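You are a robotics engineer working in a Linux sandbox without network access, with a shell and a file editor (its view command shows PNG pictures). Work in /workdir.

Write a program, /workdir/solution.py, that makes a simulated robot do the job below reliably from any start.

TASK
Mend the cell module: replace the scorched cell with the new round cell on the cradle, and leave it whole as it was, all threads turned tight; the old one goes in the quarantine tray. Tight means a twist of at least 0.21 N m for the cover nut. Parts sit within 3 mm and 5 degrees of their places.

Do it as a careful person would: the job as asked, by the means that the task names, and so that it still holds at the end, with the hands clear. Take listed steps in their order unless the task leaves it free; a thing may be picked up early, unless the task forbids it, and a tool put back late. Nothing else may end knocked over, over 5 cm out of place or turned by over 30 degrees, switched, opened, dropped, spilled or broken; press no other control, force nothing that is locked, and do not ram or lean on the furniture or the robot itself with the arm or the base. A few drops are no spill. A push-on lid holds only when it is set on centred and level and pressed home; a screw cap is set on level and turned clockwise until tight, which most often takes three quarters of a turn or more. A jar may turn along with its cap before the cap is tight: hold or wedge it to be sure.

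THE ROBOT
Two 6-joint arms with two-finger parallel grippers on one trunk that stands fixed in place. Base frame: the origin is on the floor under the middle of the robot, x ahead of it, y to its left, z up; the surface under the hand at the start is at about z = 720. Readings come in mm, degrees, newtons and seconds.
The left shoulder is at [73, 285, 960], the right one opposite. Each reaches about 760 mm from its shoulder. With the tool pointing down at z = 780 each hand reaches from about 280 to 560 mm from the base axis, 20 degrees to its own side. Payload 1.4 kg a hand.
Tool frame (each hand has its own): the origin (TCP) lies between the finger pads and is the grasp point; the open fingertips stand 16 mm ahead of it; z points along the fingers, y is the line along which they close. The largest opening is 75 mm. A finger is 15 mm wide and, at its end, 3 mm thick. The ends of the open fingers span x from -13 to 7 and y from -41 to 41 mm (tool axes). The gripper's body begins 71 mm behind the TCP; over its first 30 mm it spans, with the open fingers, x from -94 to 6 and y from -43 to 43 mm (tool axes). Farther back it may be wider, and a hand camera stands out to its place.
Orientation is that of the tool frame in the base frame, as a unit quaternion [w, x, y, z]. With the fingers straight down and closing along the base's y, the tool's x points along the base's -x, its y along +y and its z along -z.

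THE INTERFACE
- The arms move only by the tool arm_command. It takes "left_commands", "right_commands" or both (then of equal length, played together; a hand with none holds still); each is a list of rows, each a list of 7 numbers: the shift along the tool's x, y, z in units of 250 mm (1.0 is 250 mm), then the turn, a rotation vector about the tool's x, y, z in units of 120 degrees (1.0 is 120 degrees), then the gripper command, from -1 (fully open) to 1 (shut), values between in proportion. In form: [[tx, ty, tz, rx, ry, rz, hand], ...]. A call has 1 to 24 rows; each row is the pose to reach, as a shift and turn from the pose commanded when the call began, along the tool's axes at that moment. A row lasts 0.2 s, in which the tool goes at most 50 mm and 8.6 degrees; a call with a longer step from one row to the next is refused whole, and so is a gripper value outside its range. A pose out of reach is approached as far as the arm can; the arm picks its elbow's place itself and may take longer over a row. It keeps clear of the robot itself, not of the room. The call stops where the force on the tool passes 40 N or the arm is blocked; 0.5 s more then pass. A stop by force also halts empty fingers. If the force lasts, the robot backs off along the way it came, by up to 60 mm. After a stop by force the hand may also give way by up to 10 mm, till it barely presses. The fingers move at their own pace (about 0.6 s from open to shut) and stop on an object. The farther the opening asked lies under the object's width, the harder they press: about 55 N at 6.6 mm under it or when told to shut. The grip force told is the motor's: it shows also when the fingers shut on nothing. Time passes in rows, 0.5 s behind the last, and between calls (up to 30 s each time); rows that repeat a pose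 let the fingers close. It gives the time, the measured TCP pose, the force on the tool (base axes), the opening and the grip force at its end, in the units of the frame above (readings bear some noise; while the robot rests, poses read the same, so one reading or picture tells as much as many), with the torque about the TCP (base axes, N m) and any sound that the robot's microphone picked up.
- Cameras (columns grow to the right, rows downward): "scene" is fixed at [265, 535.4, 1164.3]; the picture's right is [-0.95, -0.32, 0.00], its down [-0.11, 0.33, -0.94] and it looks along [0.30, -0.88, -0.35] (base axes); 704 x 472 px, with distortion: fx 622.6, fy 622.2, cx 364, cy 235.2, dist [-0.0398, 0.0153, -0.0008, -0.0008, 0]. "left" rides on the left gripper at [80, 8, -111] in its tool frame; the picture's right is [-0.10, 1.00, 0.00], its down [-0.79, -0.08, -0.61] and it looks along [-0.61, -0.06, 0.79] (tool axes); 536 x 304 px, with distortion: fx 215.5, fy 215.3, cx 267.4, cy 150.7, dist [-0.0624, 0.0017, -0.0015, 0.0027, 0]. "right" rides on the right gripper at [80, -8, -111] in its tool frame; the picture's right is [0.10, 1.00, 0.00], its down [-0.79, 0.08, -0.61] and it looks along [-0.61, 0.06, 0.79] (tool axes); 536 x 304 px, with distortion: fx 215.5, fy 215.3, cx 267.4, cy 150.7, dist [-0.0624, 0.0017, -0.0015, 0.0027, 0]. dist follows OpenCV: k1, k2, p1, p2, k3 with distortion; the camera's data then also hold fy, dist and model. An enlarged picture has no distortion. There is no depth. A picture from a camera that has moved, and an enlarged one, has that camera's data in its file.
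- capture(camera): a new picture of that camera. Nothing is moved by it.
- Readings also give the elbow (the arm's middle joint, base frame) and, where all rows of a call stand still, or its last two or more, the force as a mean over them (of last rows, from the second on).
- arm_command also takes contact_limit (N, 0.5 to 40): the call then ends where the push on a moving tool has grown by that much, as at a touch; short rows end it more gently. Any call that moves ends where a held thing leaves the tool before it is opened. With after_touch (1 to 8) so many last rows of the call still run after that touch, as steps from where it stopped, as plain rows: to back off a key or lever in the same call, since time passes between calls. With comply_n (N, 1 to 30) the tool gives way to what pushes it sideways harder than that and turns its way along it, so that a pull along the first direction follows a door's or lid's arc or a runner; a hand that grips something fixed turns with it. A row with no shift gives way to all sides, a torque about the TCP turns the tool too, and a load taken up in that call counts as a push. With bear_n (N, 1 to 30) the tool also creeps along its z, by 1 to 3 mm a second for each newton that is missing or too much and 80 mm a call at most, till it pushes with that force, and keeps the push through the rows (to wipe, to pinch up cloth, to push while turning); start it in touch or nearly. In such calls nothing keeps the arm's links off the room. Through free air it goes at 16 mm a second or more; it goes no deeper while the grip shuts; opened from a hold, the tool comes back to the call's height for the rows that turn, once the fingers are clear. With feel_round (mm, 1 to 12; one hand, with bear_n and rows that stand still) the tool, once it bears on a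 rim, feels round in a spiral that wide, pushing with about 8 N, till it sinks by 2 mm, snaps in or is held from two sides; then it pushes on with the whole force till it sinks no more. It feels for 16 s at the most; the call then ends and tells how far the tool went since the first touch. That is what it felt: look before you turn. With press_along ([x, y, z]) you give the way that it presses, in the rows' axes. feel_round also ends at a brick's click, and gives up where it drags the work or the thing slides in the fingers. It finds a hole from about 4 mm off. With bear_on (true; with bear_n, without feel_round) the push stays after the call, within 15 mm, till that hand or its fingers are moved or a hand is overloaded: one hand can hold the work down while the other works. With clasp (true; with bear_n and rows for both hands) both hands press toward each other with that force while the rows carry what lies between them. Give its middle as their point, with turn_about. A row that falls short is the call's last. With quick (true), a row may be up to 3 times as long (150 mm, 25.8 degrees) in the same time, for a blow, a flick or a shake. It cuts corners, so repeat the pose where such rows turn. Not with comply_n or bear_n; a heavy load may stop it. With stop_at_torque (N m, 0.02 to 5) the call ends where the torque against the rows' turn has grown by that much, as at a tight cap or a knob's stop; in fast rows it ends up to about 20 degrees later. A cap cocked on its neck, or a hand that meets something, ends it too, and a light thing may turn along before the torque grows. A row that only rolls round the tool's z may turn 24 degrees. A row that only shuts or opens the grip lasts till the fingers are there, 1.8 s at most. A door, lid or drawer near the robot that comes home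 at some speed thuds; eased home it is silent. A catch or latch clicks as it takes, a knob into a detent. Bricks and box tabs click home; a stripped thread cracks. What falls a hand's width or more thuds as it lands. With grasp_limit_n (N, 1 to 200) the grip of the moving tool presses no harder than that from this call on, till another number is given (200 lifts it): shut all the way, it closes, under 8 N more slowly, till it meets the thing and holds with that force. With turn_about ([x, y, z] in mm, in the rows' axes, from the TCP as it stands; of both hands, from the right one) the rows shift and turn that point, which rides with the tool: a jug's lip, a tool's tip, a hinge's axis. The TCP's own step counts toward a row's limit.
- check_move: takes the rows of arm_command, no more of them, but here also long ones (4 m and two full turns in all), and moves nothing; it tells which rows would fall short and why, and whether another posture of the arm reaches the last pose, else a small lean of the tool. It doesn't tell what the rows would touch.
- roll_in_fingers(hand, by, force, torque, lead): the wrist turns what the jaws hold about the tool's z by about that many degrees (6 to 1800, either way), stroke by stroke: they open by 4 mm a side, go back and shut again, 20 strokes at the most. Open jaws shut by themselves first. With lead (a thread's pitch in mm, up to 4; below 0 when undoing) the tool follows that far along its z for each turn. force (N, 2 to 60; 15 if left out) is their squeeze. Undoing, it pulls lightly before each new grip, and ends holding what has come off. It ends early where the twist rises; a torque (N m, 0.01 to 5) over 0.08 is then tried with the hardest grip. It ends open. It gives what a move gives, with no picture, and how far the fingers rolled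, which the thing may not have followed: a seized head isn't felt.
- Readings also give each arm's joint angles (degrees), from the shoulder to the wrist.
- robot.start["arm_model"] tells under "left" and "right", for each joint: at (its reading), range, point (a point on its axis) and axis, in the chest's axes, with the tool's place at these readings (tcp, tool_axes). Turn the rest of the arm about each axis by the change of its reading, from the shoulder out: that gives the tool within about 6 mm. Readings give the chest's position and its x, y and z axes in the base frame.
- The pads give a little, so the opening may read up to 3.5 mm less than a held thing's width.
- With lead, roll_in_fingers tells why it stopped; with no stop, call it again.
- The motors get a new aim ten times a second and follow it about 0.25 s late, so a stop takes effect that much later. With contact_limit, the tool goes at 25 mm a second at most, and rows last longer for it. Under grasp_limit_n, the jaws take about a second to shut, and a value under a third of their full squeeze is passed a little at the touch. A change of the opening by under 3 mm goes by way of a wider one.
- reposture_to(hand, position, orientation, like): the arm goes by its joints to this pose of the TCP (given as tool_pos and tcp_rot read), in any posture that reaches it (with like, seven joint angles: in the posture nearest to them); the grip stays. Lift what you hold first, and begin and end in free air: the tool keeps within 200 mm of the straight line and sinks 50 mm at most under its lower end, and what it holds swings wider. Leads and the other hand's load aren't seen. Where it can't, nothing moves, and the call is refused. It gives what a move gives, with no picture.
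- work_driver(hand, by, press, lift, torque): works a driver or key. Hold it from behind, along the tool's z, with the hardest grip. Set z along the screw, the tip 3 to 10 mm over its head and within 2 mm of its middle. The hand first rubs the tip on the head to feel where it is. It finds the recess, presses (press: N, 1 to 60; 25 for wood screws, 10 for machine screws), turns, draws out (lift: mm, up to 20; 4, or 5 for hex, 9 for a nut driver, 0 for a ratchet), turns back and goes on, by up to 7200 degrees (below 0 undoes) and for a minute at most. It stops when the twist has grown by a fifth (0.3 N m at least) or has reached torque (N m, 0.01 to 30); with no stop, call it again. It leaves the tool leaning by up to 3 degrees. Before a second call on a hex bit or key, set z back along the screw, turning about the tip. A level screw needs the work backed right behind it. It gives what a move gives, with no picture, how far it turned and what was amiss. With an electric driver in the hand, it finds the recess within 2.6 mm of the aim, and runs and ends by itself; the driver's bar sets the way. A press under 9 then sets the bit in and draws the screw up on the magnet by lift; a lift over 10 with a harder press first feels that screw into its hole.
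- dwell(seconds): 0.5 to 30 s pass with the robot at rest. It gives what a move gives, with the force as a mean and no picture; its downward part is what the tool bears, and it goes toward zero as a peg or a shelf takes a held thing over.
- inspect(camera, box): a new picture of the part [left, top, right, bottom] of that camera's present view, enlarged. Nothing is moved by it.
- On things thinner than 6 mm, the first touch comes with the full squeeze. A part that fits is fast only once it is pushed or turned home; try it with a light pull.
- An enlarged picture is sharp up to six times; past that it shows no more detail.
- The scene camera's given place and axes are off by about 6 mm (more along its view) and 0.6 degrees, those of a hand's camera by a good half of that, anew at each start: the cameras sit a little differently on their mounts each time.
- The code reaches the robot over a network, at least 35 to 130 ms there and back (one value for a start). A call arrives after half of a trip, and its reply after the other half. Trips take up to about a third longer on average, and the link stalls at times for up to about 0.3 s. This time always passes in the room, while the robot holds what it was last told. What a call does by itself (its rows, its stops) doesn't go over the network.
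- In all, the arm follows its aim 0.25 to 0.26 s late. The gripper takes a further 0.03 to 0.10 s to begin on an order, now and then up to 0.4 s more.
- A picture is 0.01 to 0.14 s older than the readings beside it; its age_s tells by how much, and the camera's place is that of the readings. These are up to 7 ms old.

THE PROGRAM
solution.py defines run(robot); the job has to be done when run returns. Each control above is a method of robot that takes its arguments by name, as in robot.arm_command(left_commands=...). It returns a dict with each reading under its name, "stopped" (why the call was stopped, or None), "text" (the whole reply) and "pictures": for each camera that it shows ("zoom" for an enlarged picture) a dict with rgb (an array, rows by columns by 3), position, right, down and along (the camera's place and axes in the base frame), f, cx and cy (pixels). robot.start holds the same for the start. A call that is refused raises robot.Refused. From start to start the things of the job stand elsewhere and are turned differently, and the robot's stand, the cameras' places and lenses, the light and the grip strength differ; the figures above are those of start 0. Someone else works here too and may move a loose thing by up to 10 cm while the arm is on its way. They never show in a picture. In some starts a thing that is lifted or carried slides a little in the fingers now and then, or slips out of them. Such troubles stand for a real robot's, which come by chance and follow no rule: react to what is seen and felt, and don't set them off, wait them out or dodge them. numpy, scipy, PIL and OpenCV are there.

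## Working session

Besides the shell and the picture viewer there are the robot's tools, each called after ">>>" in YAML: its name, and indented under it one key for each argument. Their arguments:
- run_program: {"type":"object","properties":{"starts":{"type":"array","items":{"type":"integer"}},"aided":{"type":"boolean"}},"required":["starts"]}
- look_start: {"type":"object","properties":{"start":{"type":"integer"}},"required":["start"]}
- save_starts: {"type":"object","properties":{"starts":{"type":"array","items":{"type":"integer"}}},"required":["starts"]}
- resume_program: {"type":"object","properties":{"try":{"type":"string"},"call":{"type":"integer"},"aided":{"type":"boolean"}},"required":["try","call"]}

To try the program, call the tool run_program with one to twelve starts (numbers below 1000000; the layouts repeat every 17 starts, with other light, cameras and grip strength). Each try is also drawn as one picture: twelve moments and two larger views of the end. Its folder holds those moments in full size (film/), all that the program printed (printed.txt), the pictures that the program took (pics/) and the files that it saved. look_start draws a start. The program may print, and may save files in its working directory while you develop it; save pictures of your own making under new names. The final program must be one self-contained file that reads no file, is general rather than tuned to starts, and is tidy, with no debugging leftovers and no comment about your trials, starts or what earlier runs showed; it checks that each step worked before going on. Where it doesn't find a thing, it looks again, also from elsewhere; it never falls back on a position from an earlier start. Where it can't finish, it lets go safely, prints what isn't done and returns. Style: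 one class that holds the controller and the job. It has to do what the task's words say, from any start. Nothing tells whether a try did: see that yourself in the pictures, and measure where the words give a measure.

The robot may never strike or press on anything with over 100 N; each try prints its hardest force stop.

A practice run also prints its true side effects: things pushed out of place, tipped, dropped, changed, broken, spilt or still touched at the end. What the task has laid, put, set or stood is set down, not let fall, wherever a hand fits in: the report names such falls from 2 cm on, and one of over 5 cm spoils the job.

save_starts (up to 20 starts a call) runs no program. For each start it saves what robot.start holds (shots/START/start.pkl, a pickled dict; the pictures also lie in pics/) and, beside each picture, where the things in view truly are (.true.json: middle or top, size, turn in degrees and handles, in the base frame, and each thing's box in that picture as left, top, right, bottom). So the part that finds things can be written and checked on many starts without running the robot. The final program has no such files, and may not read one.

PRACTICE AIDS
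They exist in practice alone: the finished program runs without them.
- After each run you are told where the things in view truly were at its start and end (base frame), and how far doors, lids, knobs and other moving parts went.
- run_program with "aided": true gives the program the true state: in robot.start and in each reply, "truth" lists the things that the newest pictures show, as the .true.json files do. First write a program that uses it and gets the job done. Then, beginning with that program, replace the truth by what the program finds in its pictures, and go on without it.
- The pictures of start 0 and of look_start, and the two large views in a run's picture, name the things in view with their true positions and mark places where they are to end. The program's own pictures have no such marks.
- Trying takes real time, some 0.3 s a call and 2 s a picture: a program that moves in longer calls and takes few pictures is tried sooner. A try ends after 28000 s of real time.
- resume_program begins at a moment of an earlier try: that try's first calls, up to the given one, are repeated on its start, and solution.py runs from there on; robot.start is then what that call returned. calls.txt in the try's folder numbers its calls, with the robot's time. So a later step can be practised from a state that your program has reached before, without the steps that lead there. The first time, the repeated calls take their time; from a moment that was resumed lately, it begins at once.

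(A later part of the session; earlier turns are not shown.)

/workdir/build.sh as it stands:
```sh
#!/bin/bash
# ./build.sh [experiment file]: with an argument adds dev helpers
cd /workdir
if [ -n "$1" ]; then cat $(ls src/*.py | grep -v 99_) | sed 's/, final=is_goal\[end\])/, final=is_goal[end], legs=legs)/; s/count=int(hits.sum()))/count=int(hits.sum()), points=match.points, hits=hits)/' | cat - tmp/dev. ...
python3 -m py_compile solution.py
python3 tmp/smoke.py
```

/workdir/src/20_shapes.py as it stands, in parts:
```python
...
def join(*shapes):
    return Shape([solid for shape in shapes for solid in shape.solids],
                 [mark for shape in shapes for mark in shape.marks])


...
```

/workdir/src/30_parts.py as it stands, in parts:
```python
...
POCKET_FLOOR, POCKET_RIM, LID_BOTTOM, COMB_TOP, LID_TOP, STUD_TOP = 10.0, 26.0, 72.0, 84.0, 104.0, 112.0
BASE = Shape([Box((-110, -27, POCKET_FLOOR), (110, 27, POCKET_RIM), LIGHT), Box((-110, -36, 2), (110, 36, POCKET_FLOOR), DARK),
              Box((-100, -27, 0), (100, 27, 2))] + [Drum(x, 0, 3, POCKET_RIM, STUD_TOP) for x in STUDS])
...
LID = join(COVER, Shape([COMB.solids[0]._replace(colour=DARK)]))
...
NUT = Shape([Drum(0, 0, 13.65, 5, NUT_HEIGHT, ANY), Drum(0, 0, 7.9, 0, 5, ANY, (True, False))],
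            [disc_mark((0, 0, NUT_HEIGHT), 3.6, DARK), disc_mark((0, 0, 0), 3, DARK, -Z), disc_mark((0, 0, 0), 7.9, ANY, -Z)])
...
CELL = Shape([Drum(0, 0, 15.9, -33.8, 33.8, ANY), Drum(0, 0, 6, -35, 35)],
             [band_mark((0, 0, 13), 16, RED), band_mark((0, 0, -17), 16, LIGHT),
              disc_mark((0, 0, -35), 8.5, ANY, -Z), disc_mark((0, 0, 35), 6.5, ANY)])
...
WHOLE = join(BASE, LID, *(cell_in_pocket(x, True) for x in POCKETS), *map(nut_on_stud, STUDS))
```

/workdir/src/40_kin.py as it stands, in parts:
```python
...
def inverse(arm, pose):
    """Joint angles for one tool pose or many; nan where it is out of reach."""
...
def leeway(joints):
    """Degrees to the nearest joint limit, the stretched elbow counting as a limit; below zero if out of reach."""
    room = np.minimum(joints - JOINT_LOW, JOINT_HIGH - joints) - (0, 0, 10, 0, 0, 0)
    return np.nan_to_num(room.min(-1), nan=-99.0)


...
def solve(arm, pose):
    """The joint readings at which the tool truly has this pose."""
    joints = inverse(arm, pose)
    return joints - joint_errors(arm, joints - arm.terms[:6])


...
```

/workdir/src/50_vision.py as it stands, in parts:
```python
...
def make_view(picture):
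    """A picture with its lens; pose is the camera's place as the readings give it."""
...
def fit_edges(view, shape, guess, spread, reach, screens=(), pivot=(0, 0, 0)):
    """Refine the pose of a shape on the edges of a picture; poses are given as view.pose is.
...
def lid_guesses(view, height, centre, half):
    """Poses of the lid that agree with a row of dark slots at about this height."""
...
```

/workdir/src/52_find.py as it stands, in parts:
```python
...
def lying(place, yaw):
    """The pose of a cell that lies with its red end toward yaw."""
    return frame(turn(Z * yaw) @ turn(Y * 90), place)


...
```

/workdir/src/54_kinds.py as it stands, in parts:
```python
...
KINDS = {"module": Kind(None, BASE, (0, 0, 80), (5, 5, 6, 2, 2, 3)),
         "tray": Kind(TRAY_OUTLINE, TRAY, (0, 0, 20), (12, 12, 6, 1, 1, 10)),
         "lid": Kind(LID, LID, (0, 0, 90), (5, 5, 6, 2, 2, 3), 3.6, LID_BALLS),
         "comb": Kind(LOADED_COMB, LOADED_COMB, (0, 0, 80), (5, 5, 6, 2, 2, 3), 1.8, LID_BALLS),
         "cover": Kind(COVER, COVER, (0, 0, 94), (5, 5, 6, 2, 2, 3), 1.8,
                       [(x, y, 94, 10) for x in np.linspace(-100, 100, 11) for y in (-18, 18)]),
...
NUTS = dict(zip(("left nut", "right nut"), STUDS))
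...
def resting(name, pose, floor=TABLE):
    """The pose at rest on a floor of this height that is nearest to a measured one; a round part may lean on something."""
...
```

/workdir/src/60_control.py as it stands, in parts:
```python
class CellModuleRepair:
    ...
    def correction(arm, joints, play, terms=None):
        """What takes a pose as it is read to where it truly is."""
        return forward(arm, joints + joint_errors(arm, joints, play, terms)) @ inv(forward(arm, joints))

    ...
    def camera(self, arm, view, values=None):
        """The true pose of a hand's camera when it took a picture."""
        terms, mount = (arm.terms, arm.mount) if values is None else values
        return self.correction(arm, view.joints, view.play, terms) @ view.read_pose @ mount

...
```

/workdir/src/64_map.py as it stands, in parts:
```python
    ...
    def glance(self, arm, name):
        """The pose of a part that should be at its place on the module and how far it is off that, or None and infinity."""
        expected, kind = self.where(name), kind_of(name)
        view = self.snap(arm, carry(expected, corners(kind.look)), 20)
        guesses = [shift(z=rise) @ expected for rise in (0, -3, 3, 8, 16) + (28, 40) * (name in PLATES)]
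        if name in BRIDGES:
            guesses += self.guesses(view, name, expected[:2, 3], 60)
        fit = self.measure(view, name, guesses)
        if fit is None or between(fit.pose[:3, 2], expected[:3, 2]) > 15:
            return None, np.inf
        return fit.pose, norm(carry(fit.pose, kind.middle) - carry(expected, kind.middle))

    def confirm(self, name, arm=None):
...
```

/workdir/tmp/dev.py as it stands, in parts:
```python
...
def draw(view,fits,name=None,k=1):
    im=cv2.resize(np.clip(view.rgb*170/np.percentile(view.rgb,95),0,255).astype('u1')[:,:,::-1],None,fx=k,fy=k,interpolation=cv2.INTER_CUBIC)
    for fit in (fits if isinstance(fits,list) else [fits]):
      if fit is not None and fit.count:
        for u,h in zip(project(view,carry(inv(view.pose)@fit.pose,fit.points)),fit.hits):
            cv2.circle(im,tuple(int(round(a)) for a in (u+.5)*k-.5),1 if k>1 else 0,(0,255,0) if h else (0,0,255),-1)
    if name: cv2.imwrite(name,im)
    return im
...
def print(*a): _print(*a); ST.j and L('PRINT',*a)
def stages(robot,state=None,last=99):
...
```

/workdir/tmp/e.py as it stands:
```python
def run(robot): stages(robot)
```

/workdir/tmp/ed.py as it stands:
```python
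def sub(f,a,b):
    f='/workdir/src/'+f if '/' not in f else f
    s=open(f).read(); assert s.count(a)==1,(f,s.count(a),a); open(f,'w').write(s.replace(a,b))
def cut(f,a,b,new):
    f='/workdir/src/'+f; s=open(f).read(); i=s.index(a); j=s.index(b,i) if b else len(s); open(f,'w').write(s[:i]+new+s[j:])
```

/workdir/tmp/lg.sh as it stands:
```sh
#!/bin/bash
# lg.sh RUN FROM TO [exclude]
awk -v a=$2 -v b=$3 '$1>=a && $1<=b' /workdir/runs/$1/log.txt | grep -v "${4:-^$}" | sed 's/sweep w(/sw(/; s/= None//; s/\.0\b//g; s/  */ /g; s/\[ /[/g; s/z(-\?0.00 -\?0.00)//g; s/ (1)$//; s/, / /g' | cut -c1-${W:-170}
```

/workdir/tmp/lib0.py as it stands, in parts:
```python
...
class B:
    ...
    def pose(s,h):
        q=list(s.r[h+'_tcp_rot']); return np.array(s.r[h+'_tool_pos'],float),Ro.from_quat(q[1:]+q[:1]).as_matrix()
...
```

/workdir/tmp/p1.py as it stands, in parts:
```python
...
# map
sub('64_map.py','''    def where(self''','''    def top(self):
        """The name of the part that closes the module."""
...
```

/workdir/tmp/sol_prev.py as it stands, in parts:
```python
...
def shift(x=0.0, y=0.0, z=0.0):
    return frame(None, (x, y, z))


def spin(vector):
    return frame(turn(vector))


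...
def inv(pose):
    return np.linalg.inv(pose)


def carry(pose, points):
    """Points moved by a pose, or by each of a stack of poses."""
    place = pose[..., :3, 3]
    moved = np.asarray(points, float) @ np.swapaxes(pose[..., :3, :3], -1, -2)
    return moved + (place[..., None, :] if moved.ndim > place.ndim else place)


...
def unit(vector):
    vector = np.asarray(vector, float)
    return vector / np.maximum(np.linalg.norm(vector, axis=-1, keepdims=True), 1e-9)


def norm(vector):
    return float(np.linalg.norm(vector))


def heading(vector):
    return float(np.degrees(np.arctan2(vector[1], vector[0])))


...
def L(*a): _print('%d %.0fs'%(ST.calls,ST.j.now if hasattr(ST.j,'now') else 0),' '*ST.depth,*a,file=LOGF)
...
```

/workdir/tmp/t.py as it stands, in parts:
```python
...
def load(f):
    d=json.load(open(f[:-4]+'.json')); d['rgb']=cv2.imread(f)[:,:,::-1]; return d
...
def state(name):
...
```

```bash
cd /workdir; ls runs/057_start75; head -5 runs/057_start75/calls.txt; tail -5 runs/057_start75/calls.txt; cat runs/057_start77/printed.txt; ls runs/057_start75/pics | wc -l; ls runs/057_start75/pics | head; cat tmp/tq.py
```

```text
calls.txt
film
film.png
pics
printed.txt
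solution.py
1 0.8 s reposture_to
2 1.6 s reposture_to
3 4.5 s arm_command
4 4.6 s inspect
5 9.0 s arm_command
797 1669.0 s inspect
798 1670.2 s arm_command
799 1671.2 s arm_command
800 1676.6 s arm_command
801 1677.3 s arm_command
Trouble with putting the lid back: the lid slipped out of the fingers
The module is mended.
304
000_left.json
000_left.png
000_right.json
000_right.png
000_scene.json
000_scene.png
004_zoom.json
004_zoom.png
007_zoom.json
007_zoom.png
import sys,re
for r in sys.argv[1:]:
    print('--',r); cur=None; out=[]
    for l in open('/workdir/runs/%s/log.txt'%r):
        if '=====' in l:
            if out: print(cur,' '.join(out[-9:]))
            out=[]; cur=l.split('=====')[1].split()[0]
        elif 'sweep' in l and cur in('10','11','12'):
            m=re.search(r'r(-?[\d.]+)\) (-?[\d.]+) (\S+)',l); z=re.search(r'Mz (\S+).* y(\S+) N\[.*, (\S+)\] y(\S+)',l)
            if m.group(3)=='=': out.append('%s@%d'%(z.group(1),float(z.group(4))-float(z.group(2)))); last='r%s z%s'%(m.group(1),z.group(3))
        if 'tighten' in l and out: pass
        if '=====' not in l and out and 'sweep' in l: tail=last
        if '=====' in l and cur in('11','12','13'): print('     ',tail)
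```

View /workdir/runs/057_start77/film.png

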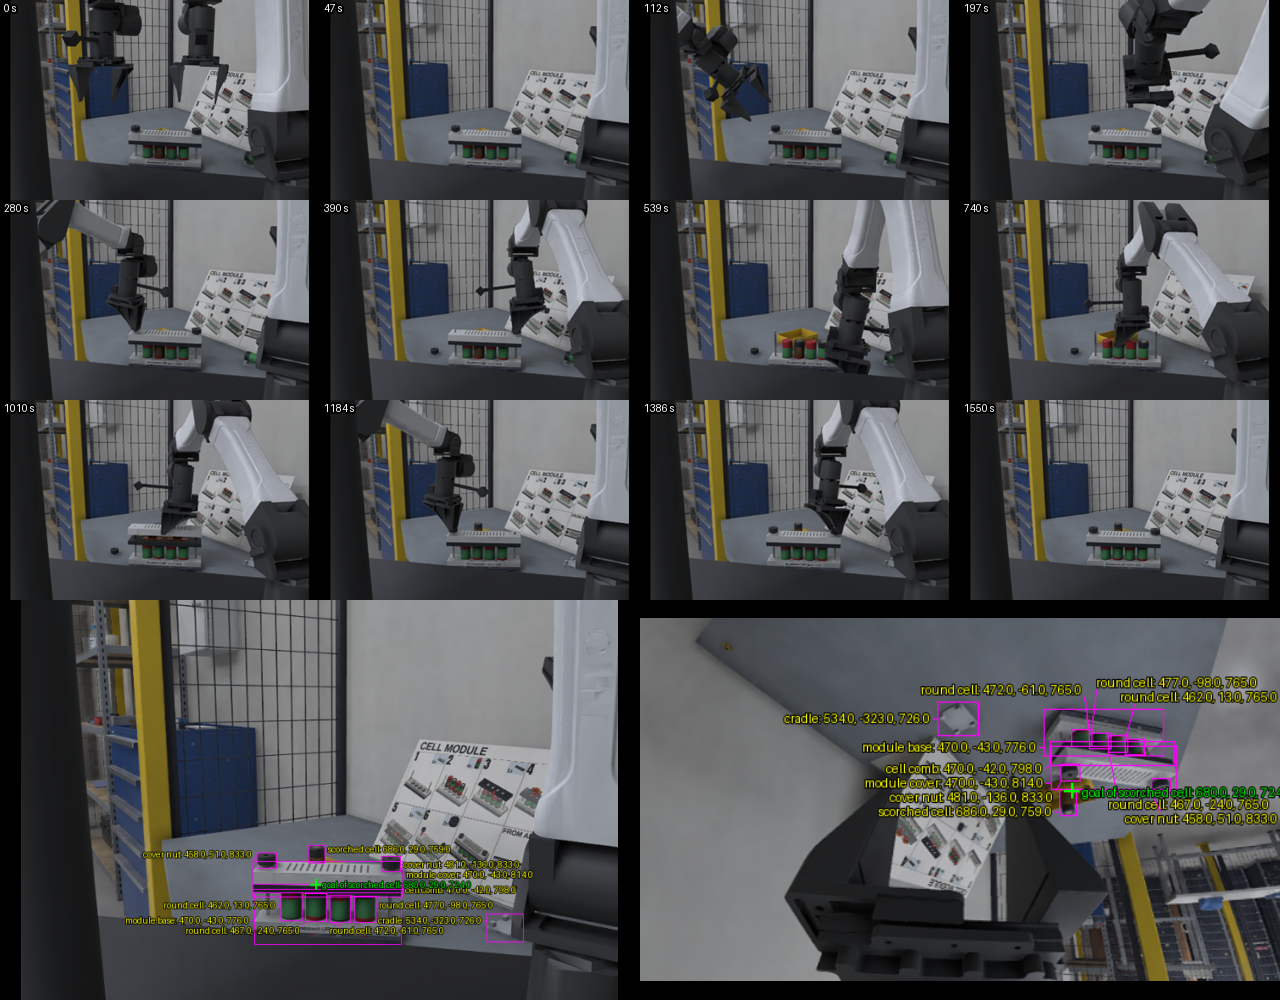

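```bash
cd /workdir; grep -n reposture runs/057_start75/calls.txt | tr '\n' ' '; echo; grep -n reposture runs/057_start67/calls.txt | tr '\n' ' '; echo; ls runs/057_start67/pics/*.png | tail -22 | xargs -n1 basename | tr '\n' ' '; echo; cat runs/057_start67/pics/$(ls runs/057_start67/pics | grep json | tail -1); cat tmp/mont.py
```

```text
1:1 0.8 s reposture_to 2:2 1.6 s reposture_to 352:352 818.8 s reposture_to 355:355 823.7 s reposture_to 365:365 847.8 s reposture_to 368:368 852.5 s reposture_to 383:383 874.7 s reposture_to 386:386 879.4 s reposture_to 
1:1 0.8 s reposture_to 2:2 1.6 s reposture_to 649:649 1407.0 s reposture_to 651:651 1409.0 s reposture_to 
663_zoom.png 672_zoom.png 674_zoom.png 683_zoom.png 698_zoom.png 699_zoom.png 700_zoom.png 702_zoom.png 703_zoom.png 704_zoom.png 710_zoom.png 711_zoom.png 713_zoom.png 714_zoom.png 715_zoom.png 716_zoom.png 718_zoom.png 719_zoom.png 720_zoom.png 721_zoom.png 723_zoom.png 725_zoom.png 
{"position": [496.1, 230.9, 1079.7], "right": [-0.8, 0.4292, -0.4193], "down": [0.0218, 0.7192, 0.6945], "along": [0.5996, 0.5465, -0.5847], "f": 1024.9, "cx": 131.2, "cy": 640.0, "age_s": 0.047}import sys, cv2, numpy as np
out=sys.argv[1]; cols=int(sys.argv[2]); fs=sys.argv[3:]
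ims=[cv2.imread(f) for f in fs]
h=max(i.shape[0] for i in ims); w=max(i.shape[1] for i in ims)
rows=(len(ims)+cols-1)//cols
M=np.zeros((rows*h,cols*w,3),np.uint8)
for k,i in enumerate(ims):
    i=i.copy(); cv2.putText(i,fs[k].split('/')[-1][:-4],(5,15),0,0.5,(0,0,255),1)
    M[k//cols*h:k//cols*h+i.shape[0],k%cols*w:k%cols*w+i.shape[1]]=i
cv2.imwrite(out,M)
```

```bash
cd /workdir; sed -n 632,672p runs/057_start67/calls.txt | awk '{printf "%s:%s ",$1,substr($4,1,4)}'; echo; cd runs/057_start67/pics; python3 /workdir/tmp/mont.py /workdir/tmp/m.png 3 698_zoom.png 699_zoom.png 700_zoom.png 702_zoom.png 703_zoom.png 704_zoom.png 710_zoom.png 711_zoom.png 713_zoom.png 714_zoom.png 715_zoom.png 716_zoom.png
```

```text
632:arm_ 633:arm_ 634:arm_ 635:arm_ 636:arm_ 637:arm_ 638:arm_ 639:arm_ 640:arm_ 641:arm_ 642:insp 643:insp 644:insp 645:arm_ 646:insp 647:insp 648:insp 649:repo 650:arm_ 651:repo 652:arm_ 653:arm_ 654:insp 655:insp 656:arm_ 657:insp 658:insp 659:insp 660:insp 661:arm_ 662:insp 663:insp 664:insp 665:insp 666:arm_ 667:insp 668:arm_ 669:insp 670:arm_ 671:arm_ 672:arm_ 
```

View /workdir/tmp/m.png

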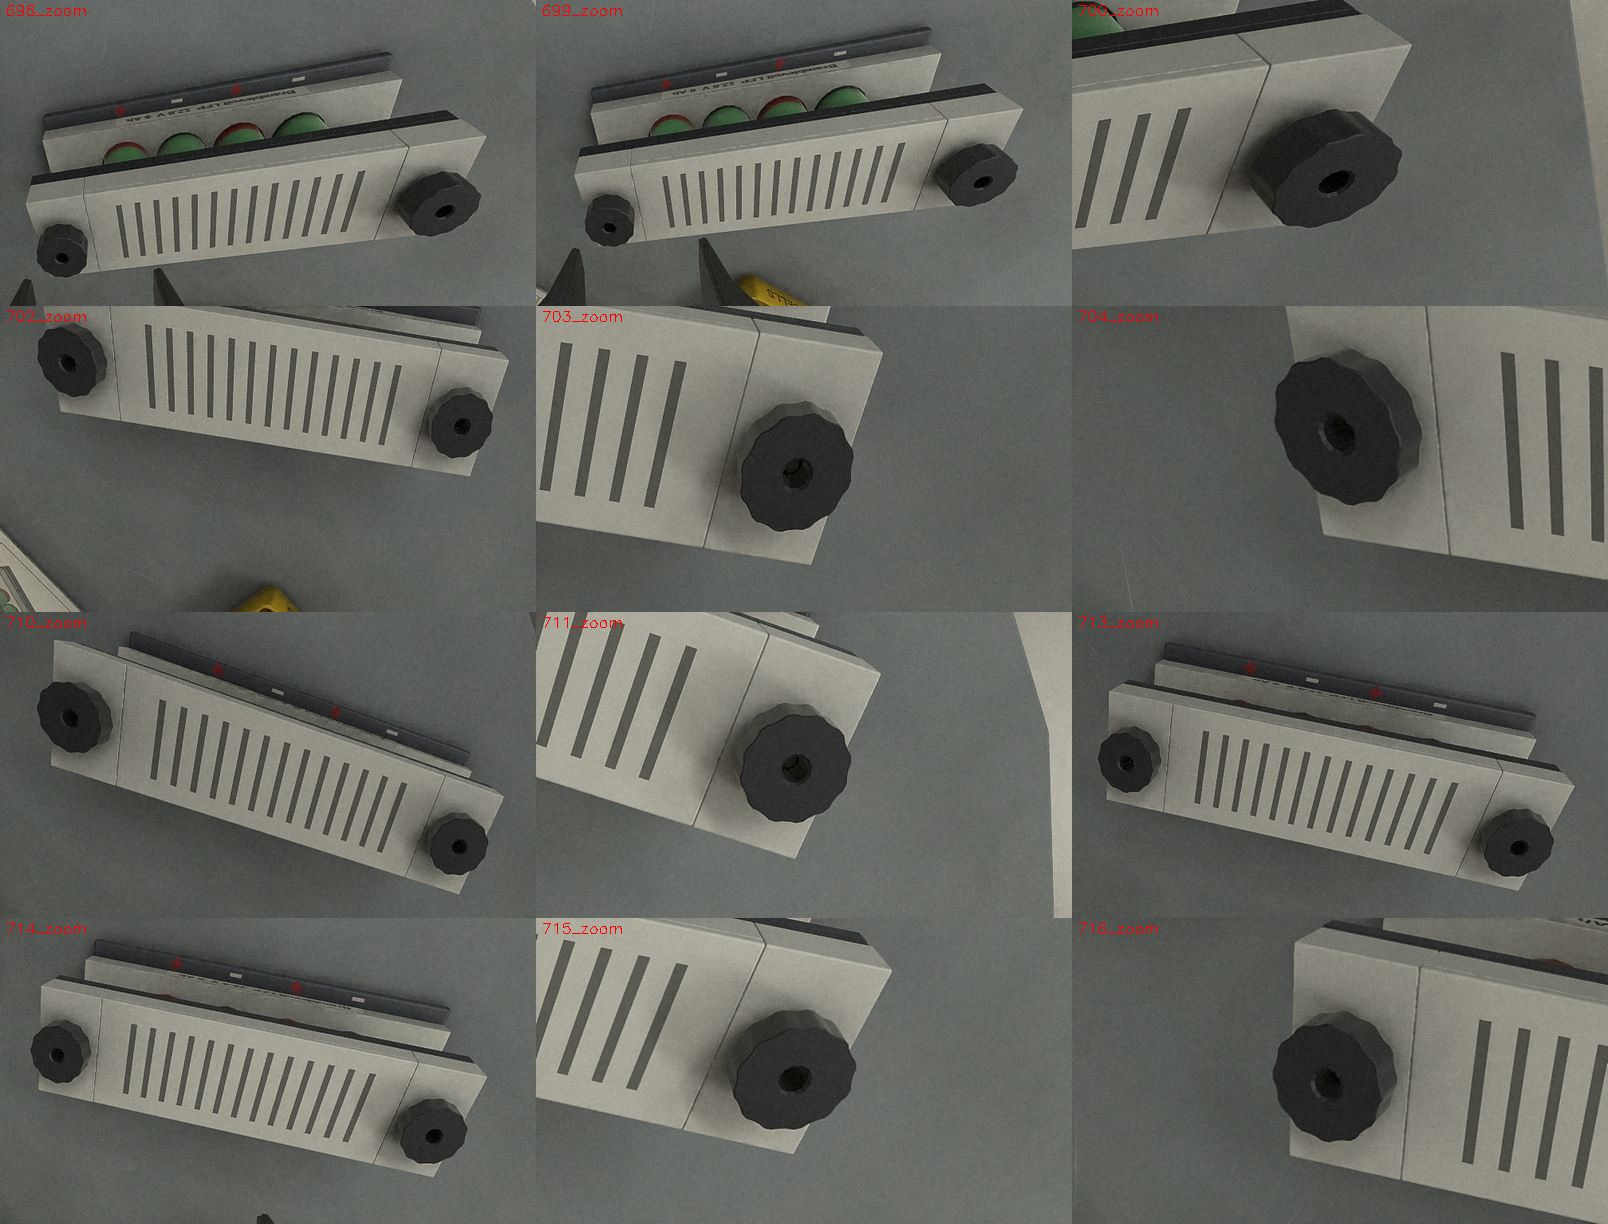

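```bash
cd /workdir; cat > tmp/n1.py <<'EOF'
import sys; sys.path.insert(0,'tmp')
from t import *
P='runs/057_start67/pics/%d_zoom.png'
for a,bs in ((699,(700,)),(702,(703,704)),(710,(711,)),(714,(715,716))):
    v=make_view(load(P%a))
    G=[g if g[1,0]<0 else g@spin(Z*180) for g in lid_guesses(v,824,(454,121),260)]
    f=max((fit_edges(v,WHOLE,g,(5,5,8,4,4,3),4,pivot=(0,0,104)) for g in G),key=merit); M=f.pose
    print(a,f.support,f.count,M[:3,3])
    for b in bs:
        w=make_view(load(P%b))
        for name,x in NUTS.items():
            E=M@shift(x,0,LID_TOP)
            fits=[fit_edges(w,NUT,shift(z=r)@E,KINDS['nut'].spread,5,[(join(BASE,LID),M)],KINDS['nut'].middle) for r in (0,-3,3,8,16)]
            for g in fits:
              if g.count:
                d=carry(g.pose,(0,0,11))-carry(E,(0,0,11)); r=unit(carry(E,(0,0,11))-w.pose[:3,3])
                print('   ',b,name,round(g.support,2),g.count,'along %.1f across %.1f'%(d@r,norm(d-(d@r)*r)))
EOF
python3 tmp/n1.py
```

```text
699 0.9721627408993576 454 [466.16 106.95 722.65]
    700 left nut 0.93 65 along -5.1 across 0.6
    700 left nut 0.89 62 along -3.5 across 0.5
    700 left nut 0.93 65 along -5.7 across 0.6
    700 left nut 0.3 21 along -4.8 across 9.1
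    700 left nut 0.31 22 along -11.6 across 9.3
702 0.9828767123287672 287 [479.01 117.27 725.91]
    703 left nut 0.9 63 along -4.1 across 0.8
    703 left nut 0.91 64 along -2.0 across 0.9
    703 left nut 0.93 65 along -5.2 across 0.8
    703 left nut 0.96 67 along -6.8 across 0.7
    703 left nut 0.51 36 along -13.7 across 3.5
    704 right nut 0.9 63 along -2.4 across 0.4
    704 right nut 0.89 62 along -0.9 across 0.4
    704 right nut 0.87 61 along -3.7 across 0.4
    704 right nut 0.9 63 along -5.8 across 0.4
    704 right nut 0.4 28 along -15.7 across 5.8
710 0.989010989010989 450 [472.79 122.39 720.13]
    711 left nut 0.91 64 along -3.1 across 0.6
    711 left nut 0.91 64 along -1.9 across 0.6
    711 left nut 0.87 61 along -4.6 across 0.7
    711 left nut 0.94 66 along -6.7 across 0.8
    711 left nut 0.47 33 along -15.7 across 4.0
714 0.9934640522875817 456 [471.51 109.73 725.38]
    715 left nut 0.99 69 along -5.2 across 0.6
    715 left nut 0.94 66 along -3.5 across 0.6
    715 left nut 0.97 68 along -6.5 across 0.6
    715 left nut 0.97 68 along -7.9 across 0.6
    715 left nut 0.46 32 along -15.6 across 5.6
    716 right nut 1.0 70 along -4.3 across 0.6
    716 right nut 1.0 70 along -3.2 across 0.6
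    716 right nut 1.0 70 along -5.4 across 0.6
    716 right nut 0.99 69 along -7.0 across 0.6
    716 right nut 0.46 32 along -15.2 across 5.5
```

```bash
cd /workdir; python3 - <<'EOF'
import sys; sys.path.insert(0,'tmp')
from ed import *
sub('64_map.py','''        return fit.pose, norm(carry(fit.pose, kind.middle) - carry(expected, kind.middle))
''','''        place = carry(expected, kind.middle)
        off, ray = carry(fit.pose, kind.middle) - place, unit(place - view.pose[:3, 3])
        return fit.pose, norm(off - 0.6 * (name in NUTS) * (off @ ray) * ray)
''')
sub('64_map.py','''        """The pose of a part that should be at its place on the module and how far it is off that, or None and infinity."""
''','''        """The pose of a part that should be at its place on the module and how far it is off that, or None and infinity.

        A nut is too small to tell its distance from the camera well, so that counts less.
        """
''')
EOF
sed -n 300,440p runs/057_start75/calls.txt | awk '{printf "%s:%s ",$1,substr($4,1,3)}'; echo; ls runs/057_start75/pics/*.png | xargs -n1 basename | awk -F_ '$1>300 && $1<470' | tr '\n' ' '; ./build.sh tmp/e.py; cat > tmp/e6.py <<'EOF'
def run(robot): stages(robot,None,6)
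EOF
./build.sh tmp/e6.py
```

```text
300:arm 301:ins 302:ins 303:arm 304:ins 305:ins 306:arm 307:arm 308:arm 309:arm 310:arm 311:arm 312:arm 313:arm 314:ins 315:arm 316:arm 317:arm 318:ins 319:arm 320:arm 321:arm 322:arm 323:arm 324:arm 325:arm 326:arm 327:arm 328:arm 329:ins 330:arm 331:ins 332:arm 333:arm 334:arm 335:arm 336:arm 337:arm 338:arm 339:arm 340:arm 341:arm 342:ins 343:arm 344:arm 345:arm 346:arm 347:ins 348:arm 349:arm 350:arm 351:arm 352:rep 353:arm 354:arm 355:rep 356:arm 357:arm 358:arm 359:ins 360:arm 361:arm 362:arm 363:ins 364:arm 365:rep 366:arm 367:arm 368:rep 369:arm 370:arm 371:ins 372:arm 373:arm 374:ins 375:arm 376:arm 377:arm 378:arm 379:arm 380:arm 381:arm 382:arm 383:rep 384:arm 385:arm 386:rep 387:arm 388:arm 389:ins 390:arm 391:arm 392:ins 393:arm 394:arm 395:arm 396:arm 397:arm 398:arm 399:arm 400:arm 401:arm 402:arm 403:arm 404:arm 405:arm 406:arm 407:ins 408:arm 409:arm 410:arm 411:ins 412:arm 413:arm 414:arm 415:arm 416:arm 417:arm 418:arm 419:arm 420:ins 421:arm 422:arm 423:arm 424:ins 425:arm 426:arm 427:arm 428:arm 429:arm 430:arm 431:arm 432:arm 433:arm 434:ins 435:arm 436:ins 437:ins 438:arm 439:ins 440:arm 
302_zoom.png 314_zoom.png 316_zoom.png 325_zoom.png 327_zoom.png 332_zoom.png 343_zoom.png 345_zoom.png 346_zoom.png 348_zoom.png 349_zoom.png 359_zoom.png 363_zoom.png 374_zoom.png 376_zoom.png 388_zoom.png 393_zoom.png 405_zoom.png 410_zoom.png 418_zoom.png 421_zoom.png 437_zoom.png 440_zoom.png 455_zoom.png 459_zoom.png 469_zoom.png smoke ok at reposture_to
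smoke ok at reposture_to
```

>>> run_program:
  starts: [75]
  aided: true

```text
start 75: the program ran to its end; ended at 994 s after 476 calls; force stops 0; side effects: none; picture: runs/058_start75/film.png
truly, at the start (base frame, mm): module base middle [551.0, 154.0, 776.0], turned -128.0 degrees; round cell middle [586.0, 199.0, 765.0], turned -128.0 degrees; round cell middle [540.0, 139.0, 765.0], turned -128.0 degrees; round cell middle [517.0, 110.0, 765.0], turned -128.0 degrees; round cell middle [664.0, -82.0, 741.0], turned -29.0 degrees; cell comb middle [551.0, 154.0, 798.0], turned -128.0 degrees; module cover middle [551.0, 154.0, 814.0], turned -128.0 degrees; cover nut middle [609.0, 228.0, 833.0], turned -128.0 degrees; cover nut middle [494.0, 80.0, 833.0], turned -128.0 degrees; scorched cell middle [563.0, 169.0, 765.0], turned -128.0 degrees; bin top [625.0, 355.0, 724.0], turned -90.0 degrees; quarantine tray middle [625.0, 355.0, 737.0], turned -90.0 degrees
truly, at the end (base frame, mm): module base middle [545.0, 159.0, 776.0], turned -124.0 degrees; round cell middle [577.0, 205.0, 765.0], turned -124.0 degrees; round cell middle [534.0, 144.0, 765.0], turned -124.0 degrees; round cell middle [513.0, 113.0, 765.0], turned -124.0 degrees; round cell middle [555.0, 174.0, 765.0], turned 73.0 degrees; cell comb middle [434.0, 302.0, 726.0], turned -105.0 degrees; module cover middle [434.0, 302.0, 742.0], turned -105.0 degrees; cover nut middle [540.0, 501.0, 729.0], turned -147.0 degrees; cover nut middle [457.0, -17.0, 729.0], turned -132.0 degrees; scorched cell middle [629.0, 357.0, 759.0], turned -179.0 degrees; bin top [625.0, 355.0, 724.0], turned -90.0 degrees; quarantine tray middle [625.0, 355.0, 737.0], turned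 -90.0 degrees; cradle middle [664.0, -82.0, 726.0], turned -119.0 degrees; leaflet middle [849.0, 29.0, 853.0], turned -96.0 degrees
done to 7 call 476 t 993.4
```

```bash
cd /workdir; a=$(grep '===== 6' runs/058_start75/log.txt | cut -d' ' -f1); W=175 tmp/lg.sh 058_start75 $a 480 'follow\|compare' | head -70; cd runs/057_start75/pics; python3 /workdir/tmp/mont.py /workdir/tmp/m.png 3 359_zoom.png 363_zoom.png 374_zoom.png 376_zoom.png 388_zoom.png 393_zoom.png 405_zoom.png 410_zoom.png 418_zoom.png 421_zoom.png 437_zoom.png 440_zoom.png
```

```text
364 818s examine L old cell = <620.9 357.9 760.3 h180 z(0.01 0.01)> [0.97 183] T[629 357 759] y-179 t180
364 818s ===== 6 fitting the new cell
364 818s plan new cell [1] [60] = plan R G(0 w70) <450 -150 736 h-60 z(0.50 -0.87)> final False legs 3 (0)
364 818s take> R new cell G(0 w70)
368 830s examine R new cell [0.58 81] T[664 -82 741] y-29 t90
368 830s search> new cell
370 830s examine R new cell 40 [0.58 80] T[664 -82 741] y-29 t90
373 837s examine R new cell 40 [0.38 43] T[664 -82 741] y-29 t90
376 841s examine R new cell 40 = <649.9 -86.6 740.7 h-119.6 z(-0.49 -0.87)> [0.98 176] T[664 -82 741] y-29 t90
376 841s take = False (12)
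376 841s plan new cell [1] [60] = plan R G(-140 w32) <450 -150 736 h120 z(-0.50 0.87)> final False legs 3 (0)
376 841s take> R new cell G(-140 w32)
379 849s examine R new cell = <650.9 -87.9 736.7 h-119.5 z(-0.50 -0.87)> [0.98 139] T[664 -82 741] y-29 t90
385 856s settle R = True err[-1.2 0.6 -1.9] [-0. -0.3 0.1] (5)
392 864s settle R = True err[0.9 -1.5 1. ] [0.3 0. -0.5] (6)
393 865s close R new cell G(-140 w32) gap 31.3 50
397 869s check_hold R = True [1.00 123] mid[-5.9 0. 15.5] ax[0.63 -0. -0.77] gap 31.3 model[651.8 -87.9 763.5] T[664 -82 767] y-29 t90
397 869s take = True (21)
397 869s hover> R <450 -150 736 h120 z(-0.50 0.87)>
400 878s check_hold R = True [1.00 57] mid[-5.4 -0.1 16.2] ax[0.6 -0.01 -0.8 ] gap 31.3 model[451.3 -147.9 764.3] T[465 -146 765] y-173 t86
400 878s hover = <450 -150 736 h125.2 z(-0.50 0.87)> (3)
400 878s set_down> R <450 -150 736 h125.2 z(-0.50 0.87)>
401 880s settle R = True err[-0.3 -0. 0.8] [0.9 0.7 -0.3] (0)
404 883s lower R = -1.1 err[2.7 -0.8 -1. ] F[-0.1 -0.8 3.7] (3)
404 883s release> R
409 889s examine R new cell = <452 -154 734.6 h119.8 z(-0.49 0.87)> [1.00 142] T[466 -151 736] y-150 t90
409 889s plan new cell [1] [60] = plan R G(-55 w32) <350 100 755 h180 > final False legs 2 (0)
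409 889s take> R new cell G(-55 w32)
413 898s examine R new cell = <452 -154 736.1 h-60.1 z(-0.50 0.87)> [0.91 137] T[466 -151 736] y-150 t90
416 901s settle R = True err[-1.2 -0.9 -0.6] [0.2 0.1 -0.2] (2)
418 904s settle R = True err[0.5 0.2 -0.6] [-0.3 -0.1 -0.1]
419 905s close R new cell G(-55 w32) gap 31.6 50
423 909s check_hold R = True [0.98 105] mid[6.2 0.1 16. ] ax[0.81 -0.01 0.58] gap 31.6 model[452.4 -153.5 762.9] T[465 -151 762] y-151 t90
423 909s take = True (14)
423 909s hover> R <350 100 755 h180 >
426 917s check_hold R = True [0.96 103] mid[7.3 0.5 15.7] ax[0.82 -0. 0.57] gap 31.6 model[351.7 97.4 784.3] T[362 98 782] y88 t177
426 917s hover = <350 100 755 h90 > (3)
426 917s set_down> R <350 100 755 h90 >
428 920s settle R = True err[0.5 -0.8 -0.1] [-0.4 -0.1 -0.3]
430 922s lower R = 2.3 err[3.7 3.2 2.4] F[0.9 0.4 4.2] (2)
430 922s release> R
435 928s examine R new cell = <353.8 101.7 758.3 h-180 z(-0.00 0.01)> [0.91 139] T[364 103 755] y88 t180
435 928s plan new cell [1] [60] = plan L G(0 w32) <547.1 171.2 765 h55.4 > final True legs 1 (0)
435 928s take> L new cell G(0 w32)
439 941s examine L new cell = <357 97.2 756.9 h180 z(-0.00 -0.01)> [0.98 175] T[364 103 755] y88 t180
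443 945s settle L = True err[0.2 1.5 0. ] [-0.1 -0. 0.3] (3)
447 950s settle L = True err[-0.2 0.5 -0.1] [0. 0.1 0. ] (3)
448 951s close L new cell G(0 w32) gap 31.6 50
452 955s check_hold L = True [1.00 144] mid[-3.6 0.3 31.9] ax[0. 0.01 1. ] gap 31.6 model[357.5 97.4 785.5] T[364 102 784] y88 t180
452 955s take = True (17)
452 955s hover> L <547.1 171.2 765 h55.4 >
454 959s check_hold L = True [0.98 140] mid[-3.7 0.3 31.3] ax[0. 0.01 1. ] gap 31.6 model[549.4 173.3 847.2] T[556 176 848] y73 t179
454 959s hover = <547.1 171.2 765 h165.4 > (2)
455 959s examine L module = <538.4 156 719.3 h-124.8 z(-0.01 0.00)> [0.81 234] T[545 159 776] y-124 t0
455 959s mate> L <-18.8 0 45 h-70 > 16
455 959s line_up> L <-18.8 0 45 h-70 > 16 0
466 982s settle L = True err[-0.4 0.2 -1.3] [0.1 0.7 0. ] (3)
466 982s line_up = <548.6 170.2 765 h165.2 > (11)
470 987s lower L = -0.6 err[-0.3 1. -0.6] F[-6. 1.6 4.6] (3)
470 987s ease_down L 16 = True (4)
470 987s release> L
475 993s examine L module = <538.3 155.9 721.3 h-124.8 z(-0.01 0.00)> [0.91 577] T[545 159 776] y-124 t0
476 993s glance L new cell = (<547.9 170.7 766.4 h55.2 z(0.01 -0.01)> 1.7) [0.98 120] T[555 174 765] y73 t180
476 993s confirm new cell L module<548.2 171.5 765 h55.2 >
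476 993s PRINT done to 7 call 476 t 993.4
```

View /workdir/tmp/m.png

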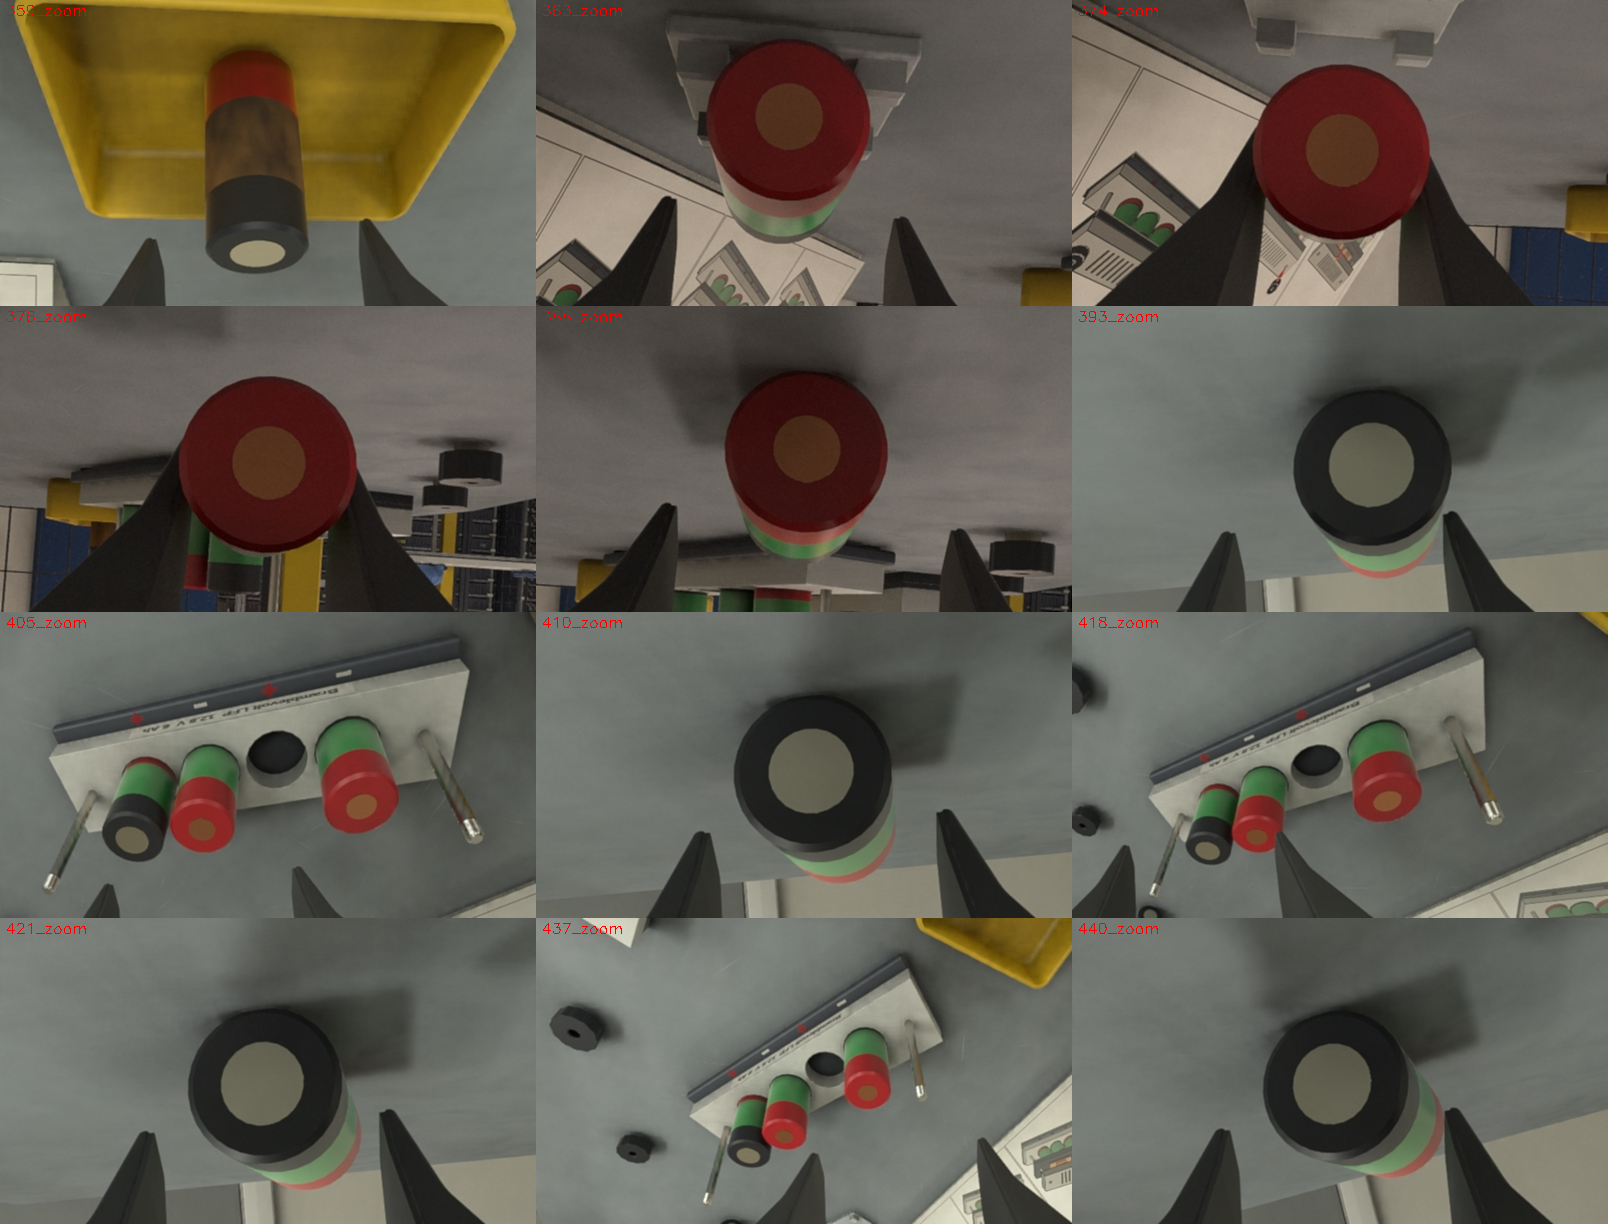

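```bash
cd /workdir; cat > tmp/r1.py <<'EOF'
import sys; sys.path.insert(0,'tmp')
from t import *
j=state('058_start75/s6'); L=j.arms[0]
P='runs/057_start75/pics/%d_zoom.png'
print(L.terms)
for a in (393,410,421,440):
    v=make_view(load(P%a)); rp=v.pose@inv(L.given_mount); q=inverse(L,rp)
    v.joints,v.play,v.read_pose=q,np.zeros(6),rp; v.pose=j.camera(L,v); v.hand='left'
    T=j.correction(L,q,0)@rp
    print(a,'q',q.round(1),'lee',leeway(q).round(1),'tool',T[:3,3].round(1),T[:3,2].round(2))
    G=[lying(T[:3,3]+T[:3,2]*40,heading(T[:3,2]))]
    G[0][2,3]=736
    fits=[fit_edges(v,CELL,shift(*o)@G[0],KINDS['cell'].spread,5) for o in 8*np.array([0*Z,X,-X,Y,-Y,X+Y,X-Y,Y-X,-X-Y])]
    f=max(fits,key=merit); print('   ',f.support,f.count,f.pose[:3,3].round(1),f.pose[:3,2].round(3))
    q2=solve(L,T@shift(z=35)); print('    at',q2.round(1),leeway(q2))
EOF
python3 tmp/r1.py
```

```text
[-1.02  0.03 -0.37  1.84 -3.58 -2.62  0.01  0.08  0.51  0.11  0.01  0.04  0.02  0.03  0.1 ]
393 q [ 36.6  67.9  57.5  17.8  54.9 -40. ] lee 33.5 tool [ 499.3 -113.7  762.5] [-0.   -0.76 -0.64]
    0.9666666666666667 145 [ 506.5 -150.5  733.7] [-0.02 -0.99 -0.13]
    at [ 38.9  75.4  47.7  18.6  56.2 -37.7] 23.658923001687278
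410 q [ 34.8  68.7  55.3  20.6  53.6 -42.5] lee 31.3 tool [ 510.1 -100.9  763.9] [-0.01 -0.77 -0.64]
    0.8933333333333333 134 [ 507.1 -148.5  734.4] [-0.04 -0.99 -0.12]
    at [ 37.1  76.1  45.8  21.2  54.8 -40. ] 21.751530288455115
421 q [ 34.5  72.1  48.1  28.1  51.1 -48.1] lee 24.1 tool [ 509.  -101.3  761.9] [-0.07 -0.76 -0.64]
    0.9066666666666666 136 [ 503.4 -150.5  734.6] [-0.11 -0.99 -0.12]
    at [ 36.9  79.6  38.4  28.6  52.3 -45.3] 14.36081049047501
440 q [ 35.9  65.1  63.9  14.2  54.2 -53.2] lee 39.9 tool [ 503.6 -102.9  761. ] [-0.   -0.77 -0.64]
    0.5133333333333333 77 [ 503.7 -137.1  735.1] [-0.04 -1.   -0.04]
    at [ 38.2  71.9  55.7  14.1  55.6 -50.7] 31.65001119114067
```

```bash
cd /workdir; cat >> tmp/r1.py <<'EOF'
    g=max((fit_edges(v,CELL,shift(*o)@resting('new cell',f.pose),(6,6,6,0.05,2,0.01),5) for o in 6*np.array([0*Z,X,-X,Y,-Y,Z,-Z])),key=merit)
    h=max((fit_edges(v,CELL,shift(*o)@resting('new cell',f.pose),(6,6,6,2,0.05,0.01),5) for o in 6*np.array([0*Z,X,-X,Y,-Y,Z,-Z])),key=merit)
    print('   flat',h.support,h.count,h.pose[:3,3].round(1),h.pose[:3,2].round(3))
    globals().setdefault('ims',[]).append(np.vstack([draw(v,f,None,1),draw(v,h,None,1)]))
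cv2.imwrite('tmp/m.png',np.hstack(ims[:3]))
EOF
python3 tmp/r1.py | grep flat
```

```text
   flat 0.8466666666666667 127 [ 507.5 -151.1  737.9] [ 0.01 -1.   -0.  ]
   flat 0.8733333333333333 131 [ 507.9 -150.4  737.9] [-0.01 -1.   -0.  ]
   flat 0.6333333333333333 95 [ 503.6 -157.2  736.5] [-0.1  -0.99 -0.  ]
   flat 0.8333333333333334 125 [ 504.3 -153.5  737.7] [-0.01 -1.   -0.  ]
```

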